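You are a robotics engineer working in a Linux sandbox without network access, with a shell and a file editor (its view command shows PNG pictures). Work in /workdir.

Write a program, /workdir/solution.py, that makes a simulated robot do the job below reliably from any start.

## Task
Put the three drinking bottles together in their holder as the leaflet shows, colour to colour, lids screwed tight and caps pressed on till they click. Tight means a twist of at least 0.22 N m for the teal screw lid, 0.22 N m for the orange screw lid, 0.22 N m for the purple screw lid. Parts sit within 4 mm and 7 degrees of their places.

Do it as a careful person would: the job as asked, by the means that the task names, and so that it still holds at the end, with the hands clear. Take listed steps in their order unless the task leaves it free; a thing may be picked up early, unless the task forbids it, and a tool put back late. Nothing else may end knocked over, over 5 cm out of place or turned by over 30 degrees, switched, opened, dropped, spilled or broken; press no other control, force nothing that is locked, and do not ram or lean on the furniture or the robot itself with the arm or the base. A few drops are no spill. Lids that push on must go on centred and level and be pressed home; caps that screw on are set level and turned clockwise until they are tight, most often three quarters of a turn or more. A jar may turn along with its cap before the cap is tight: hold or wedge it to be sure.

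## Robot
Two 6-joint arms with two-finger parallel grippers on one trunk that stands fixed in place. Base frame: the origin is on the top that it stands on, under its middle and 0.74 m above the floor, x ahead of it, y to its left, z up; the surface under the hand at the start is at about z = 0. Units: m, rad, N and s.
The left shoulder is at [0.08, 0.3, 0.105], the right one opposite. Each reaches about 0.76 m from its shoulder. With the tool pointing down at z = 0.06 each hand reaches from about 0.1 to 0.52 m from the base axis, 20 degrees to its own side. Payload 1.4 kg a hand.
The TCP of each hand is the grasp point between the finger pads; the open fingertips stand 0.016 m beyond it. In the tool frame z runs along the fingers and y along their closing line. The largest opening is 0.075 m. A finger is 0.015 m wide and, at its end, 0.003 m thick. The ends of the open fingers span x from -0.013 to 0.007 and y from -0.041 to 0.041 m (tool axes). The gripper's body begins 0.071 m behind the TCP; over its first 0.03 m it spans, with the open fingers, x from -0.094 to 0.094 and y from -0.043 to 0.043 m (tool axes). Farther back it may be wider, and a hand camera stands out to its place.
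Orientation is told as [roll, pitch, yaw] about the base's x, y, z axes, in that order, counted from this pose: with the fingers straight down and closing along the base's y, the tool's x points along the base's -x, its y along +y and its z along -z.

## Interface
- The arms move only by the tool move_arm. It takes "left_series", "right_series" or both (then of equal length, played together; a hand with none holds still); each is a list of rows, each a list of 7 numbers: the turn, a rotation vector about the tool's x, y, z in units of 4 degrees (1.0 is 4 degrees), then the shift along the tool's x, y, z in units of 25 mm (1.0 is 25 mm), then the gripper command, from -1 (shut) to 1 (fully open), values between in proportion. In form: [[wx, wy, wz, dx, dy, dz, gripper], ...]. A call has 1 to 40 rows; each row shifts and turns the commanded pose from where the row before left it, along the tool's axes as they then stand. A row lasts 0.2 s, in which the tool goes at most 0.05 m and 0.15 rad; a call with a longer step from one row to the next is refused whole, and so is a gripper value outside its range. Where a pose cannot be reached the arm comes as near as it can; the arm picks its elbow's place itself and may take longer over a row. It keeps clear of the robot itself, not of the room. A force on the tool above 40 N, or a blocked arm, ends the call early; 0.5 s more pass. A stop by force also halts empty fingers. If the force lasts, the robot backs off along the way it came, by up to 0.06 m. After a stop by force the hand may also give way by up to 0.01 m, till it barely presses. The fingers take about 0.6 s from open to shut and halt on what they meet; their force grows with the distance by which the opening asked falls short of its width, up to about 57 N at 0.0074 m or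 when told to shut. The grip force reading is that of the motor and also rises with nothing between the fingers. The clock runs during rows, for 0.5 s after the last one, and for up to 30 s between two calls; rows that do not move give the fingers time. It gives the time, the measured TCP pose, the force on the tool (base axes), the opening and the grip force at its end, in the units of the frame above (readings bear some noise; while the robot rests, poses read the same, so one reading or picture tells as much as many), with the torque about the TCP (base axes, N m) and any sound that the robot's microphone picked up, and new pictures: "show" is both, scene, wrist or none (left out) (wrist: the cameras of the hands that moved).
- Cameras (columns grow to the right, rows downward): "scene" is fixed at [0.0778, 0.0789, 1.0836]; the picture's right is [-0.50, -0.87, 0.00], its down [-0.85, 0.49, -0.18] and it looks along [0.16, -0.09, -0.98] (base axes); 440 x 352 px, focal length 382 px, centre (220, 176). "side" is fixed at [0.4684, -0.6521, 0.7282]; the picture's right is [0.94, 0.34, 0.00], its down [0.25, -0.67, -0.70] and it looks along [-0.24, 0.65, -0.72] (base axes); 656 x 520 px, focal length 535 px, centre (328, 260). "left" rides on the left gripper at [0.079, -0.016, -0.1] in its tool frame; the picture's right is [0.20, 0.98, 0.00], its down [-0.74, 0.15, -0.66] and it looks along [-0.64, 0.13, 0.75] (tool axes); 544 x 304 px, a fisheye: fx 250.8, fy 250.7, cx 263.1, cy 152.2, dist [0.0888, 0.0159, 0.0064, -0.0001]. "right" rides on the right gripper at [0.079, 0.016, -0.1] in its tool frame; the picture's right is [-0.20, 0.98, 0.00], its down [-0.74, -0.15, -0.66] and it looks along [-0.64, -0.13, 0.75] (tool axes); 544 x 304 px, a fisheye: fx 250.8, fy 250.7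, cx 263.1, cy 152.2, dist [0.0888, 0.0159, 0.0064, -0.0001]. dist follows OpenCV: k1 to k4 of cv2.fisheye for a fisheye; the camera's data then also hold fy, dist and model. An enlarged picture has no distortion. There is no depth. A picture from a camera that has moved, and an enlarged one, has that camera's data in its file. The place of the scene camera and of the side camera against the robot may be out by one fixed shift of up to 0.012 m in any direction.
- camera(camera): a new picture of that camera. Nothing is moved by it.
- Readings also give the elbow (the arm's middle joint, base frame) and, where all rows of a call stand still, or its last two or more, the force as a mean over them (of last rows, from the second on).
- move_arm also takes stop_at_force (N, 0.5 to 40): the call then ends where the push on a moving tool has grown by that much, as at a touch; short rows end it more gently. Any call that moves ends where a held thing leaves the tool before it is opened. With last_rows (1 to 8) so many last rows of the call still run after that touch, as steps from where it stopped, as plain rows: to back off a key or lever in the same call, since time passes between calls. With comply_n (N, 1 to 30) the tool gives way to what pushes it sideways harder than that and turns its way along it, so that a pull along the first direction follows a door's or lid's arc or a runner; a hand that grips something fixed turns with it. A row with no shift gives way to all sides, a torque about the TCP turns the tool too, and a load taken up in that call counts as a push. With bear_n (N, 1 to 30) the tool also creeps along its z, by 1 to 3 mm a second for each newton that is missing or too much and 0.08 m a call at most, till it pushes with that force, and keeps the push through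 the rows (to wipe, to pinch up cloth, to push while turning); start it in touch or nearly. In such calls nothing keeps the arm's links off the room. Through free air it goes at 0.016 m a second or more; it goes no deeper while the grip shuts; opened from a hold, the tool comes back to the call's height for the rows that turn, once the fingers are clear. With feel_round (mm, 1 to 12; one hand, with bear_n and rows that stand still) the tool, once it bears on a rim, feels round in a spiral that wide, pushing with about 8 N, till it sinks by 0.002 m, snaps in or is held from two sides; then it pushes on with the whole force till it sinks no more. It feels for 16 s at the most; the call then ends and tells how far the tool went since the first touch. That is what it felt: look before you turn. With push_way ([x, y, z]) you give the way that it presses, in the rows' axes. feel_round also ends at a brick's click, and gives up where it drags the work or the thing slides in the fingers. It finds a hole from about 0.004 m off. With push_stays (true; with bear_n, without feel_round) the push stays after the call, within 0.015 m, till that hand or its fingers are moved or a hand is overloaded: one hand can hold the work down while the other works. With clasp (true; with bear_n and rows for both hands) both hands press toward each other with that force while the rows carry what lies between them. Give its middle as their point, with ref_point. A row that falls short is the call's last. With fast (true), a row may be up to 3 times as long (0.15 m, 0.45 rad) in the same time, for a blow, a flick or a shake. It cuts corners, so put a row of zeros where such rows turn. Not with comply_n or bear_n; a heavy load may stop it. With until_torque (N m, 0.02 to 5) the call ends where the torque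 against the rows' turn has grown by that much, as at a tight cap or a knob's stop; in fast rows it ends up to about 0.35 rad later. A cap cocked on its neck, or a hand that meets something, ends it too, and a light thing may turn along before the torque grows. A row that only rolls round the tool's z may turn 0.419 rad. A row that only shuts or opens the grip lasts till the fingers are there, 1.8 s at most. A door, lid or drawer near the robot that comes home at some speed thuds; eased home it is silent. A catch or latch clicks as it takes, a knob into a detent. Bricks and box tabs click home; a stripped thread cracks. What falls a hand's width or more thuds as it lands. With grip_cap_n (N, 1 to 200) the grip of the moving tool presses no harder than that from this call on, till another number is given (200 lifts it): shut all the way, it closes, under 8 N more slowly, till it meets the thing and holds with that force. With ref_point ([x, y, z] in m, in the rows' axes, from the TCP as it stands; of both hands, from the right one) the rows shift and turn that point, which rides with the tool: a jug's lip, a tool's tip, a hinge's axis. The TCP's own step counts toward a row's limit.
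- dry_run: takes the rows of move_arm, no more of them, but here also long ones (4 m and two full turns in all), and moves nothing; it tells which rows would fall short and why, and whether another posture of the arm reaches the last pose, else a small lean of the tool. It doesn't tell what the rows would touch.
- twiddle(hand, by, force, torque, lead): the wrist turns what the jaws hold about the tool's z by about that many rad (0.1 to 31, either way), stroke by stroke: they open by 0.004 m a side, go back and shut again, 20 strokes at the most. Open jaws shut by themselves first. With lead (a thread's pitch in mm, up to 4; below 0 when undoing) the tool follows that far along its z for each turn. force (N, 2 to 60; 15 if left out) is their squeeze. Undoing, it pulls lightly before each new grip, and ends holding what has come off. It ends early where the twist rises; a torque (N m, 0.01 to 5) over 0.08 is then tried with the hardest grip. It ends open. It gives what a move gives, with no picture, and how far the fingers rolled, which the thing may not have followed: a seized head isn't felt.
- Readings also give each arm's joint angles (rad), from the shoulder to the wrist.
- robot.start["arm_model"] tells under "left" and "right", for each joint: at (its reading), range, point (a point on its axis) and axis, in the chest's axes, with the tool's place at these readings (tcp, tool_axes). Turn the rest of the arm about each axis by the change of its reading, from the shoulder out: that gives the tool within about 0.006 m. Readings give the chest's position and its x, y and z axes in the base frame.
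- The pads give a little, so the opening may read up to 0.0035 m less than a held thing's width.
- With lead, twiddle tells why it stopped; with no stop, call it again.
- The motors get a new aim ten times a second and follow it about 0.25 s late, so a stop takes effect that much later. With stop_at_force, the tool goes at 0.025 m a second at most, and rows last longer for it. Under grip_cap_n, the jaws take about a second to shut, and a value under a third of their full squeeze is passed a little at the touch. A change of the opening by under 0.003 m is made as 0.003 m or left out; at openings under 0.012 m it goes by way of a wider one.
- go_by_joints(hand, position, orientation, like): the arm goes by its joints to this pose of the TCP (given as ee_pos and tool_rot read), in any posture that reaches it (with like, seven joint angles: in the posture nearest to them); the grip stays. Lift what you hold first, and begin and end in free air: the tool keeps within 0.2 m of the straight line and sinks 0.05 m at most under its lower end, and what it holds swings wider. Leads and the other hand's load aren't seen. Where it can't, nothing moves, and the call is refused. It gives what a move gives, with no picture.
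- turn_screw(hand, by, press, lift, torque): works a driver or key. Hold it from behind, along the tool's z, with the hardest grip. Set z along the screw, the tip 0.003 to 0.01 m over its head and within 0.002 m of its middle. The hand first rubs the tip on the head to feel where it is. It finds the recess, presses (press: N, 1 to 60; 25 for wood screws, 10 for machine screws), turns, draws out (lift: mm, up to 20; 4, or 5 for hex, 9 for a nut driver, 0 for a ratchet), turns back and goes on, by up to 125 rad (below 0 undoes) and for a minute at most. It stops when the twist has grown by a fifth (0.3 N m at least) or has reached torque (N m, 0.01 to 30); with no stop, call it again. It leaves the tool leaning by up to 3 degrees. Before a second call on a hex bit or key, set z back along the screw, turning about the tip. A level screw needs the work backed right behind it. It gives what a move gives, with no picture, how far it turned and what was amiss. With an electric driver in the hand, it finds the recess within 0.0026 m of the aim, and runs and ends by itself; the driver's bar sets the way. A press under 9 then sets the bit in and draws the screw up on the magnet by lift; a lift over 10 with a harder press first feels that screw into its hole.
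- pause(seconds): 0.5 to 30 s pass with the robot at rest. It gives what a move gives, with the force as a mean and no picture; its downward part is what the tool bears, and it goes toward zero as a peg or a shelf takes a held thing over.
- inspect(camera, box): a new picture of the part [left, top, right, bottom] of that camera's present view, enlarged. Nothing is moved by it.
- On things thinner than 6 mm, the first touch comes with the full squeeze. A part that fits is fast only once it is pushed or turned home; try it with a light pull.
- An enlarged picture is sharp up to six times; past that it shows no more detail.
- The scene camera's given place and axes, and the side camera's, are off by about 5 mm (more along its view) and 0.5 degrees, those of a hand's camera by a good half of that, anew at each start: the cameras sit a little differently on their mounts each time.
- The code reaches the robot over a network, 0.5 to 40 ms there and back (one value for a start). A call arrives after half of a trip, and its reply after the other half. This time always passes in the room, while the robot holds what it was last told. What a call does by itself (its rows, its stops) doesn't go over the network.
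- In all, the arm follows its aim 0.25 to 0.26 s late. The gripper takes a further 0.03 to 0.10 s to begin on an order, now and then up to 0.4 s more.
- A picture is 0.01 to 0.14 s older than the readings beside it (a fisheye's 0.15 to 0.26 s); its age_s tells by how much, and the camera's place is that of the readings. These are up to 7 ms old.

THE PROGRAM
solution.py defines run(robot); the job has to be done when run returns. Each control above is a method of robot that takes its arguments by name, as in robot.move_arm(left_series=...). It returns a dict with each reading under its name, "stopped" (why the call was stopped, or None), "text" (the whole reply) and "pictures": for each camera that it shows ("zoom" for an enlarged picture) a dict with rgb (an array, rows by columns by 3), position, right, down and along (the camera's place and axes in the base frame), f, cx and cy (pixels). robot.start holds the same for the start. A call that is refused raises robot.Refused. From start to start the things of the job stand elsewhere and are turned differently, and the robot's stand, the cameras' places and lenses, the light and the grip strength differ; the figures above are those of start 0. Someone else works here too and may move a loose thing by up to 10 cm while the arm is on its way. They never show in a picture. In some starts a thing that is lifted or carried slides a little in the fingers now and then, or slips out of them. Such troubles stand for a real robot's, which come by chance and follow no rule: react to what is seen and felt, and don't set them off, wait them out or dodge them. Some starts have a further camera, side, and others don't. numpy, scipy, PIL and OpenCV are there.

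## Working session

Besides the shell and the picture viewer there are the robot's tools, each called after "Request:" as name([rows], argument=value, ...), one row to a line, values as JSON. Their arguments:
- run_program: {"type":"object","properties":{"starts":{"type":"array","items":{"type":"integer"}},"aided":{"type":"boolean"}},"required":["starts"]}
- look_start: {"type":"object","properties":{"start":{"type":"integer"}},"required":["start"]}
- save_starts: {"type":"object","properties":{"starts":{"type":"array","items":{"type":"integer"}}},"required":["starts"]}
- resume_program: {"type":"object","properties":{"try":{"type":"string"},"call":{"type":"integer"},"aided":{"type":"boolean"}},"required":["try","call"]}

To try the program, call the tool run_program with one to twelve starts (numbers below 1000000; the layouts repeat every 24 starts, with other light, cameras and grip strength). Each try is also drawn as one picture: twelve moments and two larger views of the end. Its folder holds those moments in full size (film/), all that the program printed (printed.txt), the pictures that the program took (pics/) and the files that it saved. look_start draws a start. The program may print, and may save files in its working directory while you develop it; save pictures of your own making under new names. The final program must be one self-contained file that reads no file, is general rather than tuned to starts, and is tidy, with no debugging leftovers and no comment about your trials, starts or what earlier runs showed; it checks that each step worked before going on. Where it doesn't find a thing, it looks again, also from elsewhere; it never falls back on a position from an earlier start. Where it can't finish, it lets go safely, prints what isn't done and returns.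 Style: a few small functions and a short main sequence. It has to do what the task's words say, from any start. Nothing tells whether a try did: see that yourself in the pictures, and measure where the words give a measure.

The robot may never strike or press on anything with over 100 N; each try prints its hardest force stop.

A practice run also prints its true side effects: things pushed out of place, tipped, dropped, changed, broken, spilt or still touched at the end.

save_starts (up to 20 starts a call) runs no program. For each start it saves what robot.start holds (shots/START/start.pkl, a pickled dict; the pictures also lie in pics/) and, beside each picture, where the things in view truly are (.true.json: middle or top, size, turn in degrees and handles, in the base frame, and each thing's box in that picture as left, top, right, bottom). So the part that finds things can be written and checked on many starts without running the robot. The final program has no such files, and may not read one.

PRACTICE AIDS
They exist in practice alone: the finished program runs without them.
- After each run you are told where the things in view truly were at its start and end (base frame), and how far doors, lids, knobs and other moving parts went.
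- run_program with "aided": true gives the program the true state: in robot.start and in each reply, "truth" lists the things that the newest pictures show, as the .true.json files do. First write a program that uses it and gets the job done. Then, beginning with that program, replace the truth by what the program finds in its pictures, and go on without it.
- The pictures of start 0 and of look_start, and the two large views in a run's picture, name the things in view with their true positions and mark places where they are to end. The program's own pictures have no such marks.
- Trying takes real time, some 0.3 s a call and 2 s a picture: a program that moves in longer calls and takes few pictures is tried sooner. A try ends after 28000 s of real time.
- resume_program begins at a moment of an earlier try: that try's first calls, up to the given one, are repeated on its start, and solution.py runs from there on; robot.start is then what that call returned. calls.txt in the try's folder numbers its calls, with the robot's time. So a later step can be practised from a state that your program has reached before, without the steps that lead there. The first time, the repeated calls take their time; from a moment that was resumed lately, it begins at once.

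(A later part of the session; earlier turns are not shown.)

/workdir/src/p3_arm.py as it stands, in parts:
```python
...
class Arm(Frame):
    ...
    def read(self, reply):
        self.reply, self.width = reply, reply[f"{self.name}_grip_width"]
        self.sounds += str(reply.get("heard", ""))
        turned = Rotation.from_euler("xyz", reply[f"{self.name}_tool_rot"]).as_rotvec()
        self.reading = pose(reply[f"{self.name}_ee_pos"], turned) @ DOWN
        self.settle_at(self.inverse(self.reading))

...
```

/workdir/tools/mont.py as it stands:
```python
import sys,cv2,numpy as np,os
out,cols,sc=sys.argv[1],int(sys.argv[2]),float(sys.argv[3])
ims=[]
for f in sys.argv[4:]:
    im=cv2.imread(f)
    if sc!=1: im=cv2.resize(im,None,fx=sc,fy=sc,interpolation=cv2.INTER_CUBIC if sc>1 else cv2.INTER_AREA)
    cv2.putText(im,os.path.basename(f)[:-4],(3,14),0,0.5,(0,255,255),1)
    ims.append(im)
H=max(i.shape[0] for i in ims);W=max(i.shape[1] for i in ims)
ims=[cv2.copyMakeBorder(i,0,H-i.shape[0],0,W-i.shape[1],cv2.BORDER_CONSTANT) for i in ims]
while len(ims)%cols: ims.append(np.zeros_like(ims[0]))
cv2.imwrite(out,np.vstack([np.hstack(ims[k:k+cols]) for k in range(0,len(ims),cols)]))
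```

View /workdir/view/m.png

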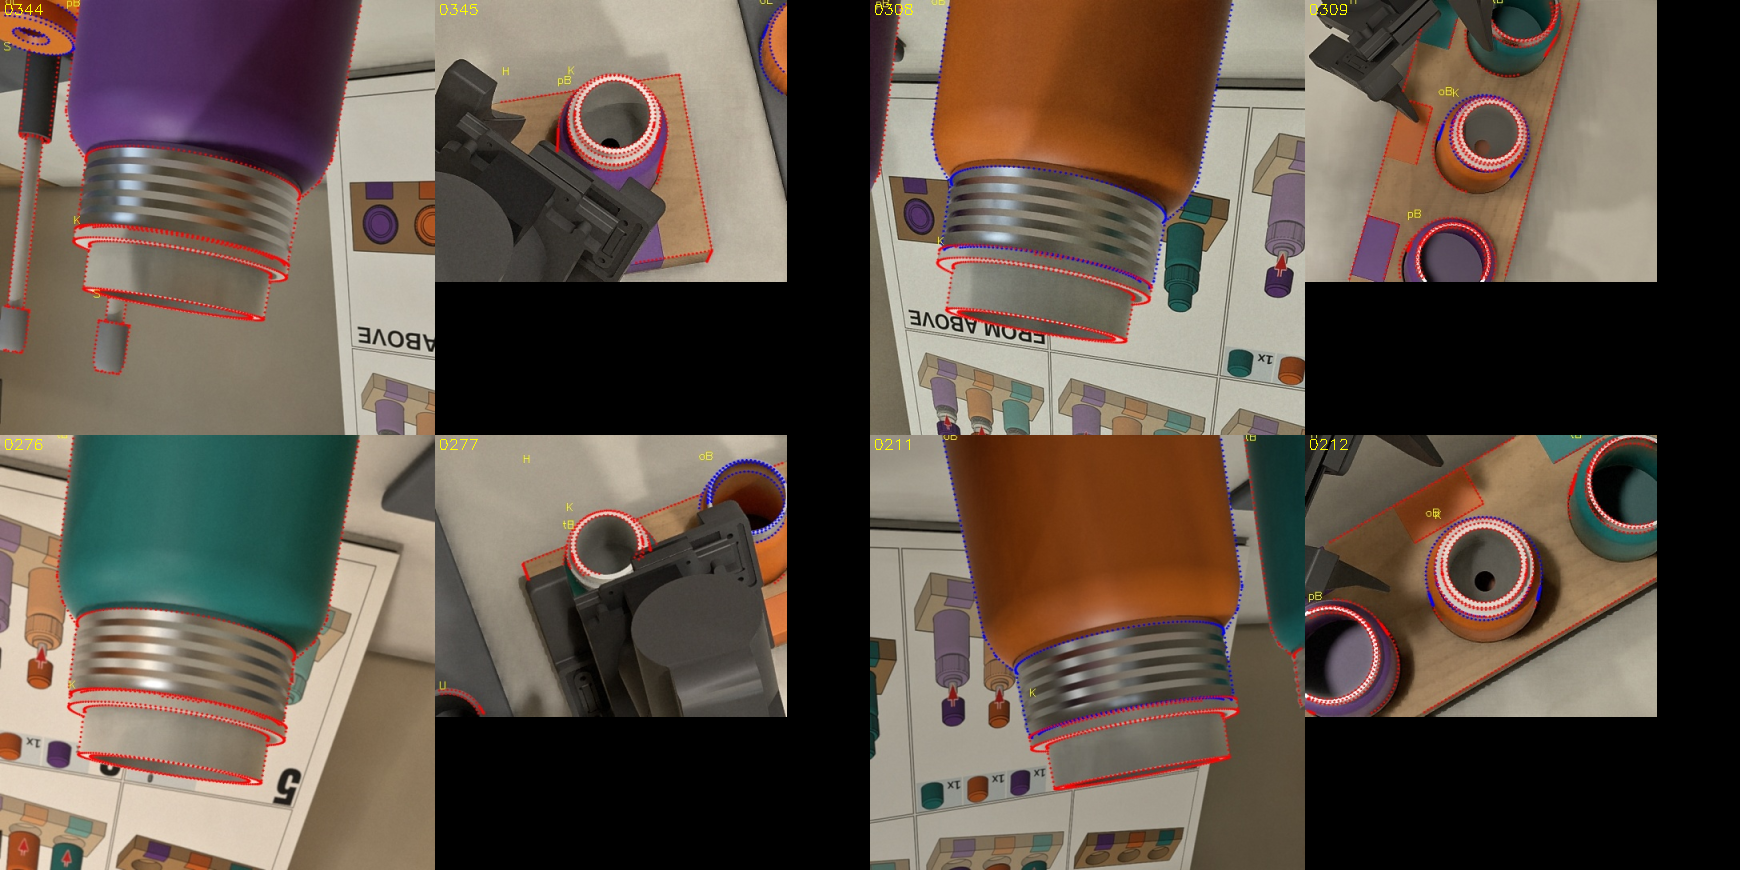

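```bash
cd /workdir; cat tools/tr.py; for s in 4 31 26 27 32 35 38 30 13; do echo == $s; grep -h "TROUBLE" runs/025_start$s/notes.txt | cut -c1-130|head -8; done; echo; grep -n "" runs/025_start38/notes.txt | grep -B45 "orange bottle does not go in" | cut -d: -f2- | cut -c1-200
```

```text
"""tr.py run word [from to]: true places of matching things whenever they change"""
import sys,pickle,numpy as np
L=pickle.load(open(f'/workdir/runs/{sys.argv[1]}/log.pkl','rb'))
a,b=(int(sys.argv[3]),int(sys.argv[4])) if len(sys.argv)>3 else (0,10**9)
seen=[]
for i,(n,k,r,dt) in enumerate(L):
    if a<=i<=b:
        for t in r.get('truth',[]):
            if sys.argv[2] in t['name']:
                c=np.r_[t['centre'],t['tilt']/2000]
                if not any(nm==t['name'] and np.abs(c-x).max()<.0025 for nm,x in seen[-40:]):
                    seen.append((t['name'],c)); print(i,t['name'],t['centre'],'tilt',t['tilt'],'yaw',t['yaw'])
== 4
[861] TROUBLE the straw slipped out of the fingers
[928] TROUBLE no straw is to be seen and reached
[939] TROUBLE no straw is to be seen and reached
[950] TROUBLE no straw is to be seen and reached
[961] TROUBLE no straw is to be seen and reached
[972] TROUBLE no straw is to be seen and reached
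[983] TROUBLE no straw is to be seen and reached
[994] TROUBLE no straw is to be seen and reached
== 31
[254] TROUBLE the basket or a thing beside it does not show where it was
[409] TROUBLE the basket does not go in
[502] TROUBLE the basket does not go in
== 26
[677] TROUBLE the orange lid does not go in
[742] TROUBLE the right arm cannot follow a straight line
== 27
[324] TROUBLE the teal bottle does not go in
[422] TROUBLE the teal bottle does not go in
== 32
[142] TROUBLE the orange bottle does not go in
[1054] TROUBLE the left arm cannot follow a straight line
[1125] TROUBLE the fingers closed to 0 mm on the teal cap
[1150] TROUBLE the fingers closed to 0 mm on the teal cap
[1172] TROUBLE the teal cap or a thing beside it does not show where it was
[1215] TROUBLE the left arm was stopped on its way: None
== 35
[213] TROUBLE the purple bottle met something: it fell short
[309] TROUBLE the basket does not sit at its place
[359] TROUBLE the basket does not sit at its place
[650] TROUBLE the stroke was stopped: stopped in row 14 (left hand): the force on the tool passed its limit at 40 N (the readings 
[1305] TROUBLE the left arm cannot follow a straight line
== 38
[93] TROUBLE the orange bottle does not go in
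[198] TROUBLE the purple bottle or a thing beside it does not show where it was
== 30
[170] TROUBLE the teal bottle does not go in
[303] TROUBLE the basket does not sit at its place
[427] TROUBLE the teal bottle does not show where it was
[525] TROUBLE the basket does not go in
[546] TROUBLE the basket met something: it fell short
[550] TROUBLE the right arm was stopped on its way: None
[646] TROUBLE the teal bottle does not show where it was
[705] TROUBLE the teal bottle does not show where it was
== 13
[345] TROUBLE the basket does not sit at its place
[394] TROUBLE the basket does not sit at its place
[444] TROUBLE the basket does not sit at its place
[503] TROUBLE the basket does not sit at its place
[741] TROUBLE the orange lid met something: stopped in row 2 (right hand): the arm was blocked; the commanded pose is now the meas
[778] TROUBLE the orange lid met something: stopped in row 2 (right hand): the arm was blocked; the commanded pose is now the meas
[1278] TROUBLE no lid is to be seen and reached
[1408] TROUBLE no lid is to be seen and reached

[55]   move left 1 err [ 1.5 -1.2  0.5] [ 0.1 -0.2 -0. ] F [4.8, -2.6, 1.3] T [0.02, 0.11, -0.05] w 0.0557  
[56]   move left 1 err [ 0.3  0.4 -0.2] [-0.1  0.3 -0.1] F [0.5, -0.7, -0.7] T [0.06, 0.06, 0.0] w 0.0557  
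[57]   see hand H:61 oB:81 S:44
[58]   see scene H:56 oB:none
[58] line up [ 0.4956 30.4152  0.2636]
[59]   move left 1 err [-1.3  0.2 -0.4] [-0.4 -0.3  0. ] F [2.8, -2.2, 0.8] T [0.01, 0.11, -0.03] w 0.0557  
[60]   move left 1 err [-0.1  1.1  1.4] [-0.2 -0.   0. ] F [-1.3, -0.1, -0.5] T [0.02, 0.02, -0.02] w 0.0557  
[61]   move left 1 err [-0.2  0.1  2.1] [ 0.  -0.  -0.1] F [-0.8, 1.1, 1.7] T [0.01, 0.05, 0.0] w 0.0557  
[62]   move left 1 err [-0.2 -0.1  2.8] [ 0.1 -0.1  0.1] F [-0.1, 0.5, 3.5] T [0.08, 0.1, 0.0] w 0.0557  
[63]   move left 1 err [0.2 0.7 2.7] [ 0.1 -0.2  0.1] F [-1.7, 0.4, 3.4] T [0.16, 0.08, 0.06] w 0.0557  
[64]   move left 1 err [0.  0.2 2.9] [ 0.1 -0.2  0. ] F [-0.3, 0.1, 5.3] T [0.13, 0.12, 0.07] w 0.0557  
[65]   move left 1 err [0.1 0.6 2.8] [-0.  -0.3  0.1] F [-1.2, 0.9, 7.2] T [0.24, 0.06, 0.11] w 0.0557  
[66]   see hand H:64 oB:82 S:48
[67]   see scene H:56 oB:none
[67] trial [ 0.6912 23.9255  0.2506] [('teal drinking bottle', [0.428, 0.398, 0.065], -90.0, 0), ('orange drinking bottle', [0.351, 0.108, 0.087], -60.0, 0), ('purple drinking bottle', [0.464, 0.586, 
[68]   move left 1 err [ -0.3   0.6 -12.8] [ 0.6  0.5 -0. ] F [-5.0, 3.0, -3.0] T [0.09, 0.07, 0.01] w 0.0557  
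[69]   move left 1 err [ 0.5 -1.3 -4.4] [-0.1  0.5 -0.2] F [-2.7, 2.0, -3.3] T [0.04, -0.04, 0.01] w 0.0557  
[70]   move left 1 err [ 0.1 -0.8  0.9] [-0.3  0.1 -0.1] F [-0.6, 0.9, -2.4] T [-0.04, -0.01, -0.02] w 0.0557  
[71]   move left 1 err [ 0.3 -0.1  1.6] [-0.2  0.   0.1] F [-0.1, -0.5, -1.1] T [-0.04, 0.0, -0.04] w 0.0557  
[72]   see hand H:60 oB:82 S:47
[73]   see scene H:56 oB:none
[73] line up [ 0.4517 32.2409  0.2344]
[74]   move left 1 err [0.3 0.2 1.3] [-0.2 -0.1  0. ] F [1.1, 0.4, -0.3] T [0.02, 0.03, 0.01] w 0.0557  
[75]   move left 1 err [ 0.4 -0.2  2.1] [ 0.3 -0.5  0.4] F [0.8, 1.0, -0.5] T [0.02, 0.02, -0.04] w 0.0557  
[76]   move left 1 err [ 0.   0.2 -0.7] [ 0.2  0.1 -0. ] F [-1.2, 1.0, -1.0] T [-0.01, 0.01, -0.01] w 0.0557  
[77]   move left 1 err [ 0.2 -0.1  1.5] [-0.   0.3 -0.1] F [-0.6, 1.0, 2.9] T [-0.01, 0.0, 0.0] w 0.0557  
[78]   move left 1 err [-0.5  0.   2.8] [-0.3 -0.1 -0. ] F [0.1, -0.2, 3.2] T [0.01, 0.07, -0.01] w 0.0557  
[79]   move left 1 err [-0.5  0.2  2.8] [-0.4 -0.3  0. ] F [-1.0, 0.1, 5.5] T [0.03, 0.09, 0.0] w 0.0557  
[80]   move left 1 err [-0.4  0.3  2.8] [-0.3 -0.2 -0.1] F [-3.3, 1.2, 4.3] T [-0.05, 0.02, -0.01] w 0.0557  
[81]   move left 1 err [-0.3  0.   2.9] [-0.2 -0.2 -0.1] F [-4.0, 2.7, 5.0] T [-0.03, 0.07, 0.01] w 0.0557  
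[82]   see hand H:64 oB:82 S:52
[83]   see scene H:57 oB:none
[83] trial [ 0.4068 24.0336  0.2541] [('teal drinking bottle', [0.428, 0.398, 0.065], -90.0, 0), ('orange drinking bottle', [0.351, 0.107, 0.087], -59.0, 0), ('purple drinking bottle', [0.464, 0.586, 
[84]   move left 1 err [-0.3 -0.2 -8.5] [0.1 0.1 0.1] F [-5.6, 3.5, 0.8] T [-0.05, -0.02, -0.02] w 0.0557  
[85]   see hand H:64 oB:82 S:50
[86]   see scene H:56 oB:none
[86] line up [ 0.3745 24.49    0.1828]
[87]   move left 1 err [ 0.1 -0.2  2.9] [ 0.1  0.2 -0. ] F [-3.0, 2.0, 3.7] T [-0.06, 0.02, 0.0] w 0.0557  
[88]   move left 1 err [ 0.2 -0.1  2.9] [ 0.1  0.2 -0. ] F [-1.3, 0.5, 5.9] T [0.05, 0.13, -0.03] w 0.0557  
[89]   move left 1 err [-0.2 -0.2  2.8] [-0. -0. -0.] F [-2.5, 0.2, 7.4] T [0.01, 0.15, -0.02] w 0.0557  
[90]   move left 1 err [-0.6  0.2  2.7] [-0.4 -0.4 -0.1] F [-4.5, 2.9, 8.1] T [-0.05, 0.07, 0.0] w 0.0557  
[91]   move left 1 err [-0.4 -0.1  3. ] [-0.2 -0.3  0. ] F [-5.2, 2.6, 8.5] T [-0.07, 0.06, 0.01] w 0.0557  
[92]   see hand H:64 oB:82 S:50
[93]   see scene H:57 oB:none
[93] trial [ 0.3277 23.9404  0.3515] [('teal drinking bottle', [0.428, 0.398, 0.065], -90.0, 0), ('orange drinking bottle', [0.351, 0.107, 0.087], -60.0, 0), ('purple drinking bottle', [0.464, 0.586, 
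[93] TROUBLE the orange bottle does not go in
```

```bash
cd /workdir; cat > tools/ins.py <<'EOF'
"""ins.py kind runs...: compact view of insertions"""
import sys,re,glob
kind=sys.argv[1]
for pat in sys.argv[2:]:
  for d in sorted(glob.glob(f'/workdir/runs/{pat}')):
    L=open(d+'/notes.txt').read().split('\n'); cur=None; out=[]; on=False
    for l in L:
        m=re.match(r'\[(\d+)\] checkpoint (\w+?)_',l)
        if m: cur=m[2]; on=False
        if cur!=kind: continue
        n=l.split(']')[0][1:]
        if 'line up' in l:
            v=[float(x) for x in l.split('[')[2].split(']')[0].split()]
            if not on: out.append(f'\n{d.split("/")[-1]}[{n}]')
            on=True; out.append(f'LU({v[0]:.1f},{v[1]:.0f},{v[2]:.1f})')
        elif on and ' move ' in l:
            e=[float(x) for x in l.split('[')[2].split(']')[0].split()]; F=eval(l.split(' F ')[1].split(' T ')[0])
            out.append(f'{e[2]:.0f}/{F[2]:.0f}'+('p' if 'push' in l else ''))
        elif '] trial' in l:
            v=[float(x) for x in l.split('[')[2].split(']')[0].split()]; out.append(f'TR({v[0]:.1f},{v[1]:.0f},{v[2]:.1f})')
        elif '] confirm' in l: out.append('OK'); on=False
        elif 'TROUBLE' in l: out.append('TROUBLE'); on=False
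    print(' '.join(out))
EOF
python tools/ins.py bottle '025_start3*' 025_start27 | cut -c1-420; python tools/ins.py bottle '024_start1*' | cut -c1-300
```

```text
025_start30[58] LU(0.6,33,0.5) 2/2 0/0 -0/-1 1/1 3/-1 3/-2 3/1 3/2 TR(0.6,24,0.1) -8/-1 -6/-0 -3/-1 0/-3 1/-2 LU(1.7,31,0.3) 4/-2 -1/1 LU(0.6,31,0.2) 1/0 2/-1 -1/0 1/-1 -4/0 TR(0.9,16,0.2) 2/-1 1/-1 0/-1 1/-1 -1/1 9/3p 0/1p -0/-0 OK 
025_start30[124] LU(1.0,33,0.4) -0/-0 LU(0.3,33,0.3) 1/-0 0/0 0/-1 2/-0 1/2 3/2 3/3 2/4 3/4 TR(0.6,23,0.7) -10/-1 LU(0.6,23,0.6) 3/3 3/4 3/3 3/2 3/2 TR(0.3,23,0.7) -10/1 LU(0.5,23,0.6) 3/4 3/6 2/7 3/5 3/7 3/6 TR(0.8,22,1.8) -10/4 -9/-1 LU(0.4,23,0.7) 4/3 3/1 3/3 3/3 3/5 TR(0.2,23,0.2) TROUBLE 
025_start30[190] LU(0.9,30,0.2) 1/0 -0/0 0/-0 -0/-0 1/-1 1/-1 TR(0.5,16,0.2) 0/-0 1/-0 0/1 1/0 -2/1 7/6p 0/-1p -2/0 OK 
025_start30[237] LU(0.6,33,0.1) 4/-2 -0/-2 1/1 -3/-1 -2/-1 1/-0 TR(0.7,15,0.2) -2/-1 2/-1 2/-2 3/-1 -0/-1 -1/0 7/4p 0/0p 3/3 OK

025_start31[52] LU(1.3,30,0.3) -2/-1 LU(0.5,31,0.2) 2/2 -1/-1 1/0 1/-1 -2/1 1/0 TR(1.2,16,0.4) 1/0 -1/0 -1/-1 1/-0 1/1 7/7p 0/1p -2/-2 OK 
025_start31[106] LU(1.1,32,0.6) -2/-2 -0/-4 LU(0.7,32,0.2) 2/-0 0/-0 -0/0 0/-0 -0/-1 -0/-2 TR(0.1,16,0.2) -0/-2 0/-1 0/-1 0/-0 0/-1 7/7p 0/-0p -0/-1 OK 
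025_start31[162] LU(0.1,33,0.1) -1/-1 0/-2 2/1 -1/-1 1/-1 0/-0 0/-1 TR(0.5,15,0.2) 0/-0 2/-1 -0/0 0/-1 0/0 7/4p 0/0p -1/-3 OK

025_start32[33] LU(1.0,32,0.4) 2/-1 0/-1 0/-1 0/1 1/0 3/-0 3/2 3/4 3/6 TR(0.6,22,0.3) -8/0 -5/-2 -4/-0 LU(0.6,28,0.6) 0/0 -1/0 1/-0 -0/-0 TR(0.4,17,0.1) 2/-2 2/-2 -2/-0 1/1 0/-0 -0/-1 7/2p 0/-2p 1/-1 OK 
025_start32[94] LU(1.1,29,0.3) 0/-2 LU(0.5,33,0.1) 1/0 -1/-1 1/-0 1/0 3/2 3/3 3/4 3/4 TR(0.2,24,0.3) -6/0 -6/-2 LU(0.2,27,0.6) 1/0 2/-2 3/2 3/3 3/4 3/4 TR(0.4,24,0.2) -8/-0 LU(0.5,25,0.2) 3/2 3/5 3/7 2/9 3/9 3/10 TR(0.9,24,0.2) -8/5 -7/4 LU(0.3,25,0.9) 3/6 3/8 3/9 3/7 3/10 3/11 TR(0.1,24,0.2) TROUBLE 
025_start32[163] LU(1.2,31,0.2) -2/-1 -1/-2 -0/-2 1/-1 -1/0 LU(0.9,29,0.1) -1/-0 2/0 3/3 3/2 3/4 2/6 3/5 TR(0.8,23,0.4) -9/2 LU(0.5,24,0.5) 3/5 2/5 3/5 3/4 3/6 3/9 TR(0.8,24,0.3) -9/6 -14/-2 -2/-0 0/-1 -1/-4 LU(1.9,29,0.2) 1/-3 2/-1 LU(0.2,33,0.3) 1/0 -1/-0 1/0 1/0 0/0 -1/0 -0/0 TR(1.0,15,0.2) -2/-2 1/-1 0/-1 0/0 8/4p 0/-2p -1/-1 OK 
025_start32[246] LU(0.6,32,0.6) -0/-1 -0/-0 2/-2 1/2 -1/1 1/-1 TR(0.7,16,0.0) 0/-2 -0/-0 1/1 -1/-1 0/-0 8/3p 0/2p -1/-2 OK

025_start35[42] LU(1.2,29,0.1) -1/-3 2/-2 1/0 -0/-0 LU(0.6,30,0.1) 0/-0 0/0 3/1 3/5 3/6 3/8 3/9 TR(0.3,24,0.2) -16/-1 -1/0 0/-1 1/-1 LU(0.8,31,0.2) 0/0 0/1 2/-3 1/0 -2/-1 0/0 TR(0.5,15,0.1) 0/-0 1/-0 -0/-0 -0/-0 0/0 8/6p 0/1p -1/2 OK 
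025_start35[114] LU(1.4,30,0.5) -2/-2 2/0 2/-1 0/-1 LU(1.1,31,0.1) -3/-2 -0/-3 LU(0.3,32,0.1) 4/-0 -1/-2 2/-1 -2/-3 2/-2 1/-0 -1/-1 TR(0.3,14,0.2) -2/-0 1/-1 -0/-1 7/5p 0/-1p 1/-1 OK 
025_start35[201] LU(0.8,31,0.1) 2/-0 -0/1 0/0 0/0 -1/2 1/-1 TR(13.9,22,7.3) -14/-1 -12/-3 -7/-3 26/-2 TROUBLE 
025_start35[236] LU(1.1,30,0.6) -1/-2 -1/-2 0/-2 2/-1 LU(0.8,32,0.1) 3/-1 -1/0 0/0 1/1 0/1 -1/-1 0/-1 TR(1.2,14,0.4) 0/-1 1/-0 2/-1 0/-0 -0/0 6/3p 0/0p 3/-1 OK

025_start36[38] LU(0.6,33,0.3) 2/-1 2/-2 -0/-1 1/1 -2/-0 -2/-0 TR(1.9,16,0.4) 1/-2 -2/-1 3/-1 0/-1 1/2 8/6p 0/-0p 3/0 OK 
025_start36[84] LU(1.0,30,0.1) -1/-1 -0/-4 1/0 0/-0 -3/-1 LU(1.8,27,0.4) 0/0 -0/2 LU(0.5,32,0.1) -0/-0 0/-1 0/1 2/-1 2/-1 0/-1 0/-0 TR(0.4,16,0.3) -0/-1 -1/1 -0/0 2/0 7/5p 0/1p -1/-3 OK 
025_start36[140] LU(0.2,29,0.7) -0/-1 2/1 3/-1 3/1 -0/-1 0/-1 -1/-0 TR(0.6,15,0.1) -0/-1 -1/-1 2/-0 -1/0 7/4p 0/-1p 4/0 OK

025_start38[43] LU(0.6,30,0.2) 2/-0 -0/-0 2/1 3/4 3/5 3/7 3/6 TR(0.5,24,0.1) -11/-2 -4/-3 0/1 -0/-1 LU(0.5,30,0.3) -0/1 1/-0 2/2 3/4 3/3 3/5 3/7 TR(0.7,24,0.3) -13/-3 -4/-3 1/-2 2/-1 LU(0.5,32,0.2) 1/-0 2/-0 -1/-1 2/3 3/3 3/6 3/4 3/5 TR(0.4,24,0.3) -8/1 LU(0.4,24,0.2) 3/4 3/6 3/7 3/8 3/8 TR(0.3,24,0.4) TROUBLE 
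025_start38[115] LU(0.6,31,0.2) 1/-1 2/1 2/4 3/3 3/8 -10/-0 TR(1.7,13,1.1) -1/-1 0/0 2/0 1/2 8/9p 0/3p -0/-2 OK 
025_start38[161] LU(1.0,31,0.3) -2/-2 -0/-3 LU(0.5,32,0.2) 1/-1 2/1 -2/-0 -1/-0 1/-0 0/-1 TR(1.1,15,0.1) -0/-1 1/-0 1/0 -1/-1 -0/-1 7/1p 0/-0p 2/0 OK TROUBLE 
025_start38[227] LU(1.1,30,0.1) -2/-2 1/-2 2/-2 LU(0.8,33,0.2) 1/-0 -0/-1 0/-2 -0/-1 1/-1 0/-1 -1/-2 TR(1.4,14,0.3) -1/-2 2/-1 -0/-1 1/-0 2/0 9/4p 0/0p 2/-2 OK

025_start27[42] LU(0.5,31,0.2) 1/-2 1/-1 0/0 2/-2 2/2 2/2 3/3 2/-0 TR(1.2,23,0.7) -10/-4 LU(1.0,23,0.8) -4/-3 -2/-2 2/-2 1/-2 LU(0.8,31,0.3) 1/-0 2/-2 2/0 -1/0 3/1 3/4 3/3 3/3 TR(1.0,23,0.2) -5/-0 LU(0.9,28,0.1) -3/-1 -6/-0 TR(1.7,13,1.1) -2/-1 1/-1 2/-1 1/-0 6/4p 0/1p -0/-3 OK 
025_start27[119] LU(0.4,30,0.1) 0/-0 0/-1 1/-1 2/-2 0/0 -0/0 TR(0.7,16,0.3) -1/-1 1/0 -0/-1 1/-1 7/4p 0/-1p -2/-1 OK 
025_start27[196] LU(2.6,34,1.2) 1/2 2/2 2/4 3/4 3/3 LU(1.5,33,0.8) -0/4 1/2 1/4 2/6 2/6 LU(1.8,32,0.7) -1/4 -0/5 1/4 1/6 LU(1.2,32,0.2) -1/4 -0/4 LU(0.7,32,0.3) 3/5 3/5 3/6 3/7 3/7 TR(1.3,31,0.8) -2/6 -1/6 -5/5 -4/5 -3/4 LU(3.2,27,0.8) -6/2 -5/2 -3/0 -2/0 -1/3 LU(3.6,26,1.9) -8/0 -6/-2 -4/-1 0/-2 1/0 LU(3.6,32,1.6) -2/-1 -1/-0 -0/-1 LU(1.6,32,0.1) 2/-1 1/0 1/1 LU(0.8,33,0.4) 3/1 3/4 3/3 3/3 3/1 TR(1.5,33,0.3) 0/3 1/2
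025_start27[345] LU(0.0,30,0.2) 2/-2 3/1 2/-1 3/-0 0/-0 3/3 3/3 TR(1.8,26,0.4) -7/0 -5/-1 -1/-2 LU(0.0,31,0.3) 3/1 2/2 3/-0 3/2 3/1 2/4 TR(1.6,29,0.4) -4/0 -2/-0 LU(0.4,31,0.6) 3/2 1/-0 3/2 2/2 3/2 2/3 3/5 TR(2.6,25,0.6) -7/2 -6/1 -4/-1 -4/2 -3/-2 LU(1.9,28,1.2) -5/-3 1/-3 1/0 1/-0 2/1 LU(1.8,35,1.3) 1/-2 2/-1 1/-1 2/-1 2/1 LU(2.5,32,0.4) -1/-1 -0/-1 1/-0 2/2 2/2 LU(2.2,32,0.3) -1/1 -0/-0 0/1 1/1 2/3 LU(1.9,32,0.3) 3
025_start27[471] LU(4.1,31,0.2) -1/-2 LU(4.6,32,0.3) -2/-0 -2/-0 -0/-1 -0/-4 1/0 LU(3.7,31,0.1) 4/-1 -0/-1 0/0 -0/-0 LU(5.2,30,0.3) -5/-0 0/-2 LU(5.0,33,0.1) 5/-1 -1/-1 1/-1 1/1 3/-2 3/0 3/-1 TR(7.0,26,0.7) -6/-1 -5/-2 -1/1 -1/-1 0/-1 LU(2.4,30,0.1) 1/-2 2/-2 LU(3.2,34,0.5) 1/-2 -3/-0 -2/-1 LU(0.9,29,0.3) -0/-2 2/0 0/-0 2/1 -1/-1 1/-1 TR(2.3,15,0.6) -4/-0 3/-2 -0/-1 1/-1 6/3p 0/0p 2/2 OK

024_start1[29] LU(0.6,34,0.2) 0/-0 3/-1 -0/-0 1/-1 -0/0 1/0 -1/-0 TR(1.1,18,0.4) 7/5p 0/-1p -1/-1 OK 
024_start1[72] LU(0.6,31,0.4) 2/0 -2/0 2/-0 -1/2 -0/0 1/0 TR(1.5,16,0.3) 7/4p 0/-0p -1/-2 OK 
024_start1[145] LU(1.2,34,0.5) -2/-2 -1/-2 LU(0.6,32,0.4) 3/-0 1/-1 -0/-0 0/0 1/-0 0/0 -1/0 TR(0.7,15,0.1) 10/-2p 0/0p 2/-1 OK

024_start13[33] LU(2.0,31,0.0) -2/-2 LU(0.6,31,0.5) 2/-0 0/-1 0/-1 3/-0 3/3 3/6 3/6 TR(1.4,25,0.4) -8/-1 -5/-2 -0/-3 0/-0 LU(1.6,31,0.2) -2/-3 1/-2 LU(0.4,33,0.2) 1/0 2/-0 -1/-1 3/1 3/2 3/4 3/4 TR(5.1,25,0.7) -8/-2 -5/-2 0/-1 1/-1 LU(0.1,31,0.0) 2/-0 -1/0 -0/1 2/0 3/2 3/5 3/4 TR(0.3,21,0.7) 26/6p -2
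024_start13[112] LU(1.3,31,0.4) -1/-1 LU(0.0,33,0.2) 1/0 -1/-0 1/-0 1/0 -0/0 0/-1 TR(1.3,16,0.2) 9/6p 0/0p -1/-1 OK 
024_start13[185] LU(0.4,31,0.3) 2/1 3/2 3/1 2/2 3/2 3/4 3/4 TR(1.7,25,1.4) -8/1 -8/-2 -3/-1 -1/-1 0/-0 LU(4.5,30,1.3) -1/-1 LU(0.4,32,0.4) -0/-2 3/-1 2/0 1/-0 -0/-1 -0/0 0/-1 TR(0.9,17,0.0) 9/3p 1/1p -3/-2 OK
TROUBLE 
024_start15[56] LU(0.7,32,0.4) -0/0 -3/-0 -3/-1 2/-1 TR(0.5,16,0.2) 7/2p 0/-1p 7/1 OK 
024_start15[96] LU(1.6,32,0.3) -2/-1 -0/-0 0/-1 LU(0.4,32,0.1) 0/-1 3/0 -1/-0 -0/-4 1/-0 1/-1 0/-0 TR(0.6,16,0.2) 7/4p 0/-1p -3/-2 OK 
024_start15[147] LU(0.9,29,0.1) 2/-1 0/-2 -0/-1 0/-0 -2/1 TR(0.7,16,0.2) 6/4p 1/-2p 0/-1 OK

024_start19[45] LU(0.8,31,0.4) 0/-2 0/-1 0/-0 -0/-1 0/-0 TR(0.7,16,0.1) 6/5p 0/-2p 0/-1 OK 
024_start19[86] LU(0.4,32,0.2) -1/-1 1/-0 0/-0 -0/-2 1/1 -1/-1 TR(1.2,14,0.4) 7/4p 0/-3p -0/2 OK 
024_start19[157] LU(1.0,33,0.4) -3/0 -3/-2 LU(0.7,29,0.5) 3/-1 1/-1 1/-1 1/-1 3/-0 1/-0 2/0 TR(2.4,20,0.7) 4/0p 0/2p -5/-2 OK
```

```bash
cd /workdir; sed -n '/^\[1[78][0-9]\] plan/,/^\[215\]/p' runs/025_start35/notes.txt | cut -c1-330 | grep -v "move left 1 " ; python tools/tr.py 025_start35 "purple drinking" 150 260
```

```text
[185] plan purple bottle 4.637241186146211 right [ 0.8201 -0.2784 -0.5    -0.0057  0.0019  0.0635] [ 0.6829 -0.7297  0.0352  0.1384 -0.0156  0.0273]
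[187]   move right 15 err [-3.   2.9  0.7] [ 0.4 -0.2  0.1] F [1.0, 0.4, -0.3] T [0.01, 0.03, 0.04] w 0.0721  
[188]   see hand pB:70 pC:68
[189]   see scene pB:85 pC:89
[190]   move right 2 err [1.8 0.2 1. ] [-0.3 -0.1  0.3] F [1.3, -0.4, 1.0] T [-0.06, -0.03, 0.05] w 0.0721  
[191]   see hand pB:77 pC:36
[192]   see scene pB:87 pC:89
[193]   move right 2 err [-1.1 -1.3  0.1] [-0.1  0.3 -0.3] F [0.6, 0.4, 0.6] T [0.0, 0.03, 0.04] w 0.0721  
[194] width 0.0562 58.3
[195]   move right 3 err [ 0.   0.3 -2.3] [-0.3 -0.2  0.1] F [-3.7, -1.7, -2.3] T [-0.01, 0.04, -0.06] w 0.0562  
[196]   move right 22 err [-4.2 -6.1 -4.9] [-0.6  1.5 -0.2] F [1.6, -0.2, -0.7] T [0.0, 0.02, 0.01] w 0.0562  
[197]   see hand H:none oB:40 pB:46
[198]   see scene H:58 oB:82 pB:70
[199]   move right 1 err [ 0.1  0.5 -1.5] [-0.1  0.4 -0. ] F [-1.2, -1.2, -1.5] T [-0.05, 0.05, 0.02] w 0.0562  
[200]   see hand H:none oB:58 pB:49
[201]   see scene H:67 oB:81 pB:68
[201] line up [ 0.7918 30.7291  0.0674]
[202]   move right 1 err [0.8 0.6 2.5] [ 0.1 -0.1  0.1] F [0.0, 0.2, -0.3] T [0.02, 0.02, -0.01] w 0.0562  
[203]   move right 1 err [-0.2 -0.4 -0.5] [ 0.  -0.1 -0. ] F [0.5, -1.0, 0.6] T [-0.04, 0.03, 0.01] w 0.0562  
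[204]   move right 1 err [0.1 0.5 0.5] [ 0.1 -0.2  0. ] F [0.7, -0.5, 0.0] T [0.01, 0.02, 0.03] w 0.0562  
[205]   move right 1 err [0.6 0.7 0.5] [ 0.1 -0.2 -0. ] F [-0.8, -0.3, 0.0] T [-0.03, 0.06, 0.04] w 0.0562  
[206]   move right 1 err [ 1.8 -0.2 -0.8] [-0.3  0.1 -0.2] F [-0.6, 0.4, 2.5] T [-0.07, 0.05, -0.05] w 0.0562  
[207]   move right 1 err [-0.   0.7  0.8] [-0.1 -0.1  0.2] F [1.2, 0.7, -0.9] T [-0.01, -0.03, 0.0] w 0.0562  
[208]   see hand H:none oB:63 pB:72
[209]   see scene H:66 oB:81 pB:65
[209] trial [13.9364 21.5239  7.3145] [('teal drinking bottle', [0.351, 0.194, 0.065], 110.0, 0), ('orange drinking bottle', [0.351, 0.107, 0.065], -60.0, 0), ('purple drinking bottle', [0.349, 0.022, 0.081], -131.0, 0), ('wooden bottle holder', [0.34, 0.108, 0.017], -90.0, 0)]
[210]   move right 3 err [ -7.4  -5.3 -14.2] [-1.9  2.4  0.2] F [1.3, 0.4, -0.7] T [-0.09, 0.18, 0.01] w 0.0562  
[211]   move right 1 err [ -6.6  -5.  -12.2] [-2.   1.9  0.1] F [-2.2, -1.8, -3.3] T [-0.06, 0.12, -0.01] w 0.0559  
[212]   move right 1 err [-3.2 -4.2 -7. ] [-1.6  0.7  0.1] F [-2.7, -3.0, -2.6] T [-0.17, 0.21, -0.01] w 0.0559  
[213]   move right 1 err [ 9.2  6.8 26.5] [ 4.2 -3.9 -0.3] F [-0.2, 0.4, -2.3] T [-0.09, 0.05, 0.0] w 0.0559  
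[213] TROUBLE the purple bottle met something: it fell short
[215]   move right 2 err [-1.3 -0.4  4.4] [ 0.7 -0.7  0. ] F [0.6, -0.2, -2.7] T [0.0, 0.0, 0.0] w 0.0559  
150 purple drinking bottle [0.587, 0.345, 0.028] tilt 90 yaw 83.0
166 purple drinking bottle [0.583, 0.348, 0.079] tilt 92 yaw 84.0
167 purple drinking bottle [0.194, -0.03, 0.078] tilt 93 yaw 42.0
170 purple drinking bottle [0.196, -0.035, 0.039] tilt 90 yaw 43.0
171 purple drinking bottle [0.195, -0.033, 0.029] tilt 90 yaw 43.0
174 purple drinking bottle [0.169, -0.056, 0.029] tilt 90 yaw -125.0
193 purple drinking bottle [0.173, -0.051, 0.029] tilt 90 yaw 42.0
195 purple drinking bottle [0.172, -0.049, 0.087] tilt 90 yaw 43.0
196 purple drinking bottle [0.347, 0.014, 0.111] tilt 2 yaw -131.0
199 purple drinking bottle [0.35, 0.021, 0.096] tilt 0 yaw -131.0
203 purple drinking bottle [0.349, 0.021, 0.092] tilt 0 yaw -131.0
204 purple drinking bottle [0.349, 0.021, 0.089] tilt 0 yaw -131.0
206 purple drinking bottle [0.349, 0.022, 0.083] tilt 0 yaw -131.0
210 purple drinking bottle [0.348, 0.02, 0.078] tilt 4 yaw -130.0
212 purple drinking bottle [0.35, 0.022, 0.083] tilt 5 yaw -130.0
213 purple drinking bottle [0.366, 0.035, 0.116] tilt 11 yaw -131.0
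215 purple drinking bottle [0.365, 0.035, 0.151] tilt 12 yaw -131.0
216 purple drinking bottle [0.364, 0.034, 0.18] tilt 12 yaw -131.0
217 purple drinking bottle [0.1, -0.452, 0.237] tilt 29 yaw 107.0
227 purple drinking bottle [0.1, -0.453, 0.248] tilt 26 yaw 106.0
228 purple drinking bottle [0.355, 0.016, 0.103] tilt 4 yaw -138.0
231 purple drinking bottle [0.355, 0.022, 0.094] tilt 1 yaw -138.0
244 purple drinking bottle [0.355, 0.022, 0.091] tilt 0 yaw -138.0
246 purple drinking bottle [0.356, 0.023, 0.087] tilt 0 yaw -138.0
247 purple drinking bottle [0.356, 0.023, 0.084] tilt 0 yaw -138.0
248 purple drinking bottle [0.356, 0.024, 0.08] tilt 1 yaw -138.0
252 purple drinking bottle [0.355, 0.023, 0.076] tilt 0 yaw -138.0
254 purple drinking bottle [0.355, 0.023, 0.073] tilt 0 yaw -138.0
255 purple drinking bottle [0.355, 0.023, 0.07] tilt 0 yaw -138.0
256 purple drinking bottle [0.355, 0.023, 0.067] tilt 0 yaw -138.0
```

```bash
cd /workdir; awk -F'[][]' '$2>=160 && $2<=250' runs/025_start27/notes.txt | cut -c1-250 | grep -v "move left 1 " | head -60; python tools/tr.py 025_start27 "teal drinking" 150 560 | head -40
```

```text
[160]   see hand tB:64 pB:77 tL:47 oL:51 pL:51
[161]   see scene H:68 tB:72 K:100 U:83 U:67
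[162]   move left 3 err [-0.1 -0.5  1.4] [-0.2 -0.   0. ] F [1.2, -3.9, 1.2] T [0.03, -0.01, 0.09] w 0.0563  
[163]   move left 2 err [ 2.5 -6.6  9.3] [-1.9 -0.8 -0.2] F [-0.3, 1.9, 4.1] T [0.22, 0.03, 0.06] w 0.0561 push 
[166]   move left 4 err [ 0.1 -2.2 -0.1] [-0.9 -0.3 -0.2] F [-2.0, -0.8, -0.5] T [0.02, -0.03, 0.01] w 0.0722  
[166] checkpoint bottle_166
[167]   move left 28 err [1.9 0.6 0. ] [ 0.1 -0.2 -0.8] F [-1.2, 0.1, 0.2] T [0.04, -0.03, -0.08] w 0.0722  
[176]   see scene H:83 tB:77 oB:69 pB:69 K:102 K:90 K:80 tL:68 oL:67 pL:62 S:70 S:69 S:69 tC:75 oC:63 pC:77 U:71 U:68 U:68
[176] plan teal bottle 1.257659659019424 right [ 0.6304 -0.1254 -0.766   0.      0.      0.078 ] [-0.4182 -0.9082  0.0167  0.2117  0.1185  0.0285]
[178]   move right 22 err [-1.8 -1.5  2.7] [0.1 0.  0. ] F [-0.4, 0.1, -0.2] T [0.01, -0.01, -0.05] w 0.0719  
[179]   see hand tB:64 K:82 U:67 U:73 U:80
[180]   see scene H:73 tB:91
[181]   move right 2 err [-0.9 -0.4 -2.4] [-0.2  0.2  0.2] F [0.3, 0.2, 0.5] T [-0.02, -0.01, 0.0] w 0.0719  
[182]   see hand tB:45 K:50 K:87
[183]   see scene H:71 tB:88
[184]   move right 2 err [ 0.  -0.3 -0.1] [-0.2 -0.  -0. ] F [-0.5, -0.9, 0.3] T [-0.01, -0.01, 0.01] w 0.0719  
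[185] width 0.0572 53.5
[186]   move right 3 err [-1.5 -5.1 -9. ] [-1.4  0.5  0.1] F [0.7, 0.6, -1.9] T [0.0, 0.0, 0.01] w 0.0572  
[187]   move right 22 err [-0.5  3.8  7.9] [1.4 0.7 0. ] F [-2.4, -9.3, -4.9] T [0.04, -0.07, -0.04] w 0.0572  
[188]   see hand H:none tB!:35
[189]   see scene H:71 tB:73 oB:65
[190]   move right 2 err [0.9 1.9 3.3] [ 0.4 -0.6  0.1] F [0.5, 9.3, 1.8] T [-0.02, 0.19, -0.01] w 0.0572  
[191]   move right 1 err [0.7 1.9 3.5] [ 0.5 -0.6  0. ] F [-0.4, 1.9, 0.5] T [0.02, 0.08, -0.01] w 0.0572  
[192]   move right 1 err [0.8 0.7 3.6] [ 0.7 -0.5 -0.2] F [-1.3, -0.2, 3.8] T [-0.01, 0.08, 0.04] w 0.0572  
[193]   move right 1 err [0.8 0.6 4.2] [ 0.6 -0.5  0. ] F [-1.7, -5.9, 0.3] T [0.2, 0.09, -0.06] w 0.0572  
[194]   move right 1 err [0.2 0.9 5. ] [ 0.6 -0.8  0. ] F [0.4, 1.5, 2.8] T [0.04, 0.17, -0.02] w 0.0572  
[195]   see hand H:45 tB:49
[196]   see scene H:73 tB:73 oB:66
[196] line up [ 2.6154 33.73    1.1642]
[197]   move right 1 err [0.7 0.7 0.8] [ 0.4 -0.6 -0.1] F [-1.4, -0.7, 1.8] T [0.13, 0.04, 0.02] w 0.0572  
[198]   move right 1 err [0.9 0.9 1.5] [ 0.2 -0.4 -0.1] F [0.6, 2.7, 2.1] T [0.08, 0.06, 0.03] w 0.0572  
[199]   move right 1 err [0.7 0.6 2. ] [ 0.3 -0.4 -0.1] F [-0.6, 1.8, 3.9] T [0.11, 0.13, 0.01] w 0.0572  
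[200]   move right 1 err [0.7 0.4 2.7] [ 0.3 -0.4 -0. ] F [-0.6, 2.7, 4.1] T [0.15, 0.11, 0.0] w 0.0572  
[201]   move right 1 err [ 0.4 -0.2  3.1] [ 0.4 -0.5 -0.3] F [0.4, 0.2, 3.4] T [0.15, 0.05, 0.03] w 0.0572  
[202]   see hand H:none tB:51
[203]   see scene H:73 tB:71 oB:65
[203] line up [ 1.5427 33.0811  0.7524]
[204]   move right 1 err [ 0.8 -0.2 -0.1] [ 0.6 -0.1  0. ] F [0.0, 0.2, 3.6] T [0.2, 0.04, -0.02] w 0.0572  
[205]   move right 1 err [0.6 0.4 0.8] [-0.  -0.2 -0. ] F [-0.1, -2.6, 2.5] T [0.2, 0.04, 0.01] w 0.0572  
[206]   move right 1 err [-0.5  1.1  1.2] [-0.  -0.1  0.2] F [0.2, -1.9, 3.9] T [0.2, 0.12, 0.03] w 0.0572  
[207]   move right 1 err [0.5 0.6 2.1] [ 0.2 -0.2 -0.1] F [0.4, 3.1, 5.6] T [0.17, 0.15, 0.02] w 0.0572  
[208]   move right 1 err [0.7 0.  2.5] [ 0.4 -0.5 -0.2] F [1.5, 3.0, 5.8] T [0.19, 0.07, 0.03] w 0.0572  
[209]   see hand H:none tB:55
[210]   see scene H:73 tB:68 oB:66
[210] line up [ 1.7885 32.0562  0.7008]
[211]   move right 1 err [ 0.7 -0.1 -1. ] [-0.  -0.3 -0. ] F [0.1, -2.2, 4.0] T [0.23, -0.08, 0.02] w 0.0572  
[212]   move right 1 err [ 0.6 -0.  -0.1] [ 0.  -0.3 -0. ] F [1.0, 1.2, 4.9] T [0.27, -0.01, 0.02] w 0.0572  
[213]   move right 1 err [0.8 0.4 0.6] [-0.2  0.  -0. ] F [-0.1, -1.0, 3.8] T [0.23, -0.06, 0.03] w 0.0572  
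[214]   move right 1 err [-0.1  0.4  1.2] [ 0.  -0.3 -0.2] F [1.0, 2.6, 5.5] T [0.21, -0.01, 0.03] w 0.0572  
[215]   see hand H:none tB:53
[216]   see scene H:74 tB:70 oB:67
[216] line up [ 1.1774 32.1646  0.2123]
[217]   move right 1 err [ 0.6  0.2 -0.8] [ 0.4 -0.   0. ] F [1.0, 3.3, 4.4] T [0.22, -0.05, 0.03] w 0.0572  
[218]   move right 1 err [ 0.5 -0.2 -0.5] [ 0.2  0.1 -0.2] F [0.9, 0.6, 3.6] T [0.25, -0.07, 0.01] w 0.0572  
[219]   see hand H:none tB:54
[220]   see scene H:73 tB:70 oB:66
[220] line up [ 0.6964 31.9377  0.3017]
[221]   move right 1 err [0.2 0.  2.9] [0.3 0.  0.2] F [-0.3, 0.6, 5.2] T [0.29, 0.03, -0.01] w 0.0572  
[222]   move right 1 err [-0.2  0.3  3. ] [ 0.2 -0.2 -0.1] F [0.4, -0.7, 4.9] T [0.3, 0.03, 0.01] w 0.0572  
[223]   move right 1 err [ 0.2 -0.2  2.7] [ 0.2 -0.4  0.1] F [0.1, -0.4, 6.2] T [0.3, 0.1, 0.0] w 0.0572  
150 teal drinking bottle [0.591, 0.435, 0.029] tilt 90 yaw 90.0
158 teal drinking bottle [0.586, 0.433, 0.077] tilt 92 yaw 91.0
159 teal drinking bottle [0.186, 0.077, 0.083] tilt 92 yaw -23.0
162 teal drinking bottle [0.181, 0.074, 0.035] tilt 90 yaw -25.0
163 teal drinking bottle [0.186, 0.067, 0.029] tilt 90 yaw -25.0
165 teal drinking bottle [0.189, 0.065, 0.029] tilt 90 yaw -25.0
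186 teal drinking bottle [0.186, 0.062, 0.079] tilt 89 yaw -26.0
187 teal drinking bottle [0.345, 0.105, 0.122] tilt 2 yaw 63.0
190 teal drinking bottle [0.35, 0.1, 0.091] tilt 1 yaw 63.0
217 teal drinking bottle [0.349, 0.097, 0.091] tilt 0 yaw 62.0
230 teal drinking bottle [0.35, 0.094, 0.086] tilt 2 yaw 62.0
243 teal drinking bottle [0.347, 0.095, 0.087] tilt 2 yaw 60.0
245 teal drinking bottle [0.344, 0.097, 0.092] tilt 2 yaw 61.0
254 teal drinking bottle [0.348, 0.098, 0.094] tilt 0 yaw 62.0
327 teal drinking bottle [0.337, 0.085, 0.092] tilt 12 yaw 61.0
328 teal drinking bottle [0.118, -0.471, 0.263] tilt 73 yaw -172.0
338 teal drinking bottle [0.113, -0.474, 0.251] tilt 74 yaw -173.0
339 teal drinking bottle [0.349, 0.088, 0.102] tilt 3 yaw 61.0
389 teal drinking bottle [0.337, 0.11, 0.092] tilt 3 yaw 60.0
390 teal drinking bottle [0.341, 0.108, 0.092] tilt 2 yaw 61.0
391 teal drinking bottle [0.345, 0.1, 0.092] tilt 1 yaw 61.0
424 teal drinking bottle [0.339, 0.115, 0.095] tilt 4 yaw 60.0
425 teal drinking bottle [0.339, 0.117, 0.121] tilt 4 yaw 60.0
426 teal drinking bottle [0.111, -0.47, 0.244] tilt 69 yaw -174.0
437 teal drinking bottle [0.341, -0.496, 0.116] tilt 1 yaw -25.0
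440 teal drinking bottle [0.34, -0.495, 0.062] tilt 1 yaw -25.0
441 teal drinking bottle [0.342, -0.496, 0.058] tilt 1 yaw -25.0
464 teal drinking bottle [0.34, -0.494, 0.11] tilt 2 yaw -25.0
465 teal drinking bottle [0.345, 0.093, 0.113] tilt 2 yaw 84.0
468 teal drinking bottle [0.347, 0.096, 0.098] tilt 1 yaw 84.0
476 teal drinking bottle [0.345, 0.096, 0.095] tilt 1 yaw 84.0
482 teal drinking bottle [0.348, 0.099, 0.101] tilt 1 yaw 84.0
483 teal drinking bottle [0.346, 0.101, 0.096] tilt 1 yaw 84.0
502 teal drinking bottle [0.341, 0.091, 0.092] tilt 3 yaw 84.0
521 teal drinking bottle [0.347, 0.095, 0.082] tilt 1 yaw 84.0
525 teal drinking bottle [0.347, 0.095, 0.073] tilt 1 yaw 84.0
527 teal drinking bottle [0.347, 0.096, 0.07] tilt 0 yaw 84.0
529 teal drinking bottle [0.347, 0.096, 0.065] tilt 0 yaw 83.0
```

```bash
cd /workdir; python tools/mont.py view/m.png 4 0.8 runs/025_start35/ov/020[0189].jpg runs/025_start27/ov/0{188,189,209,210}.jpg
```

```text
(no output)
```

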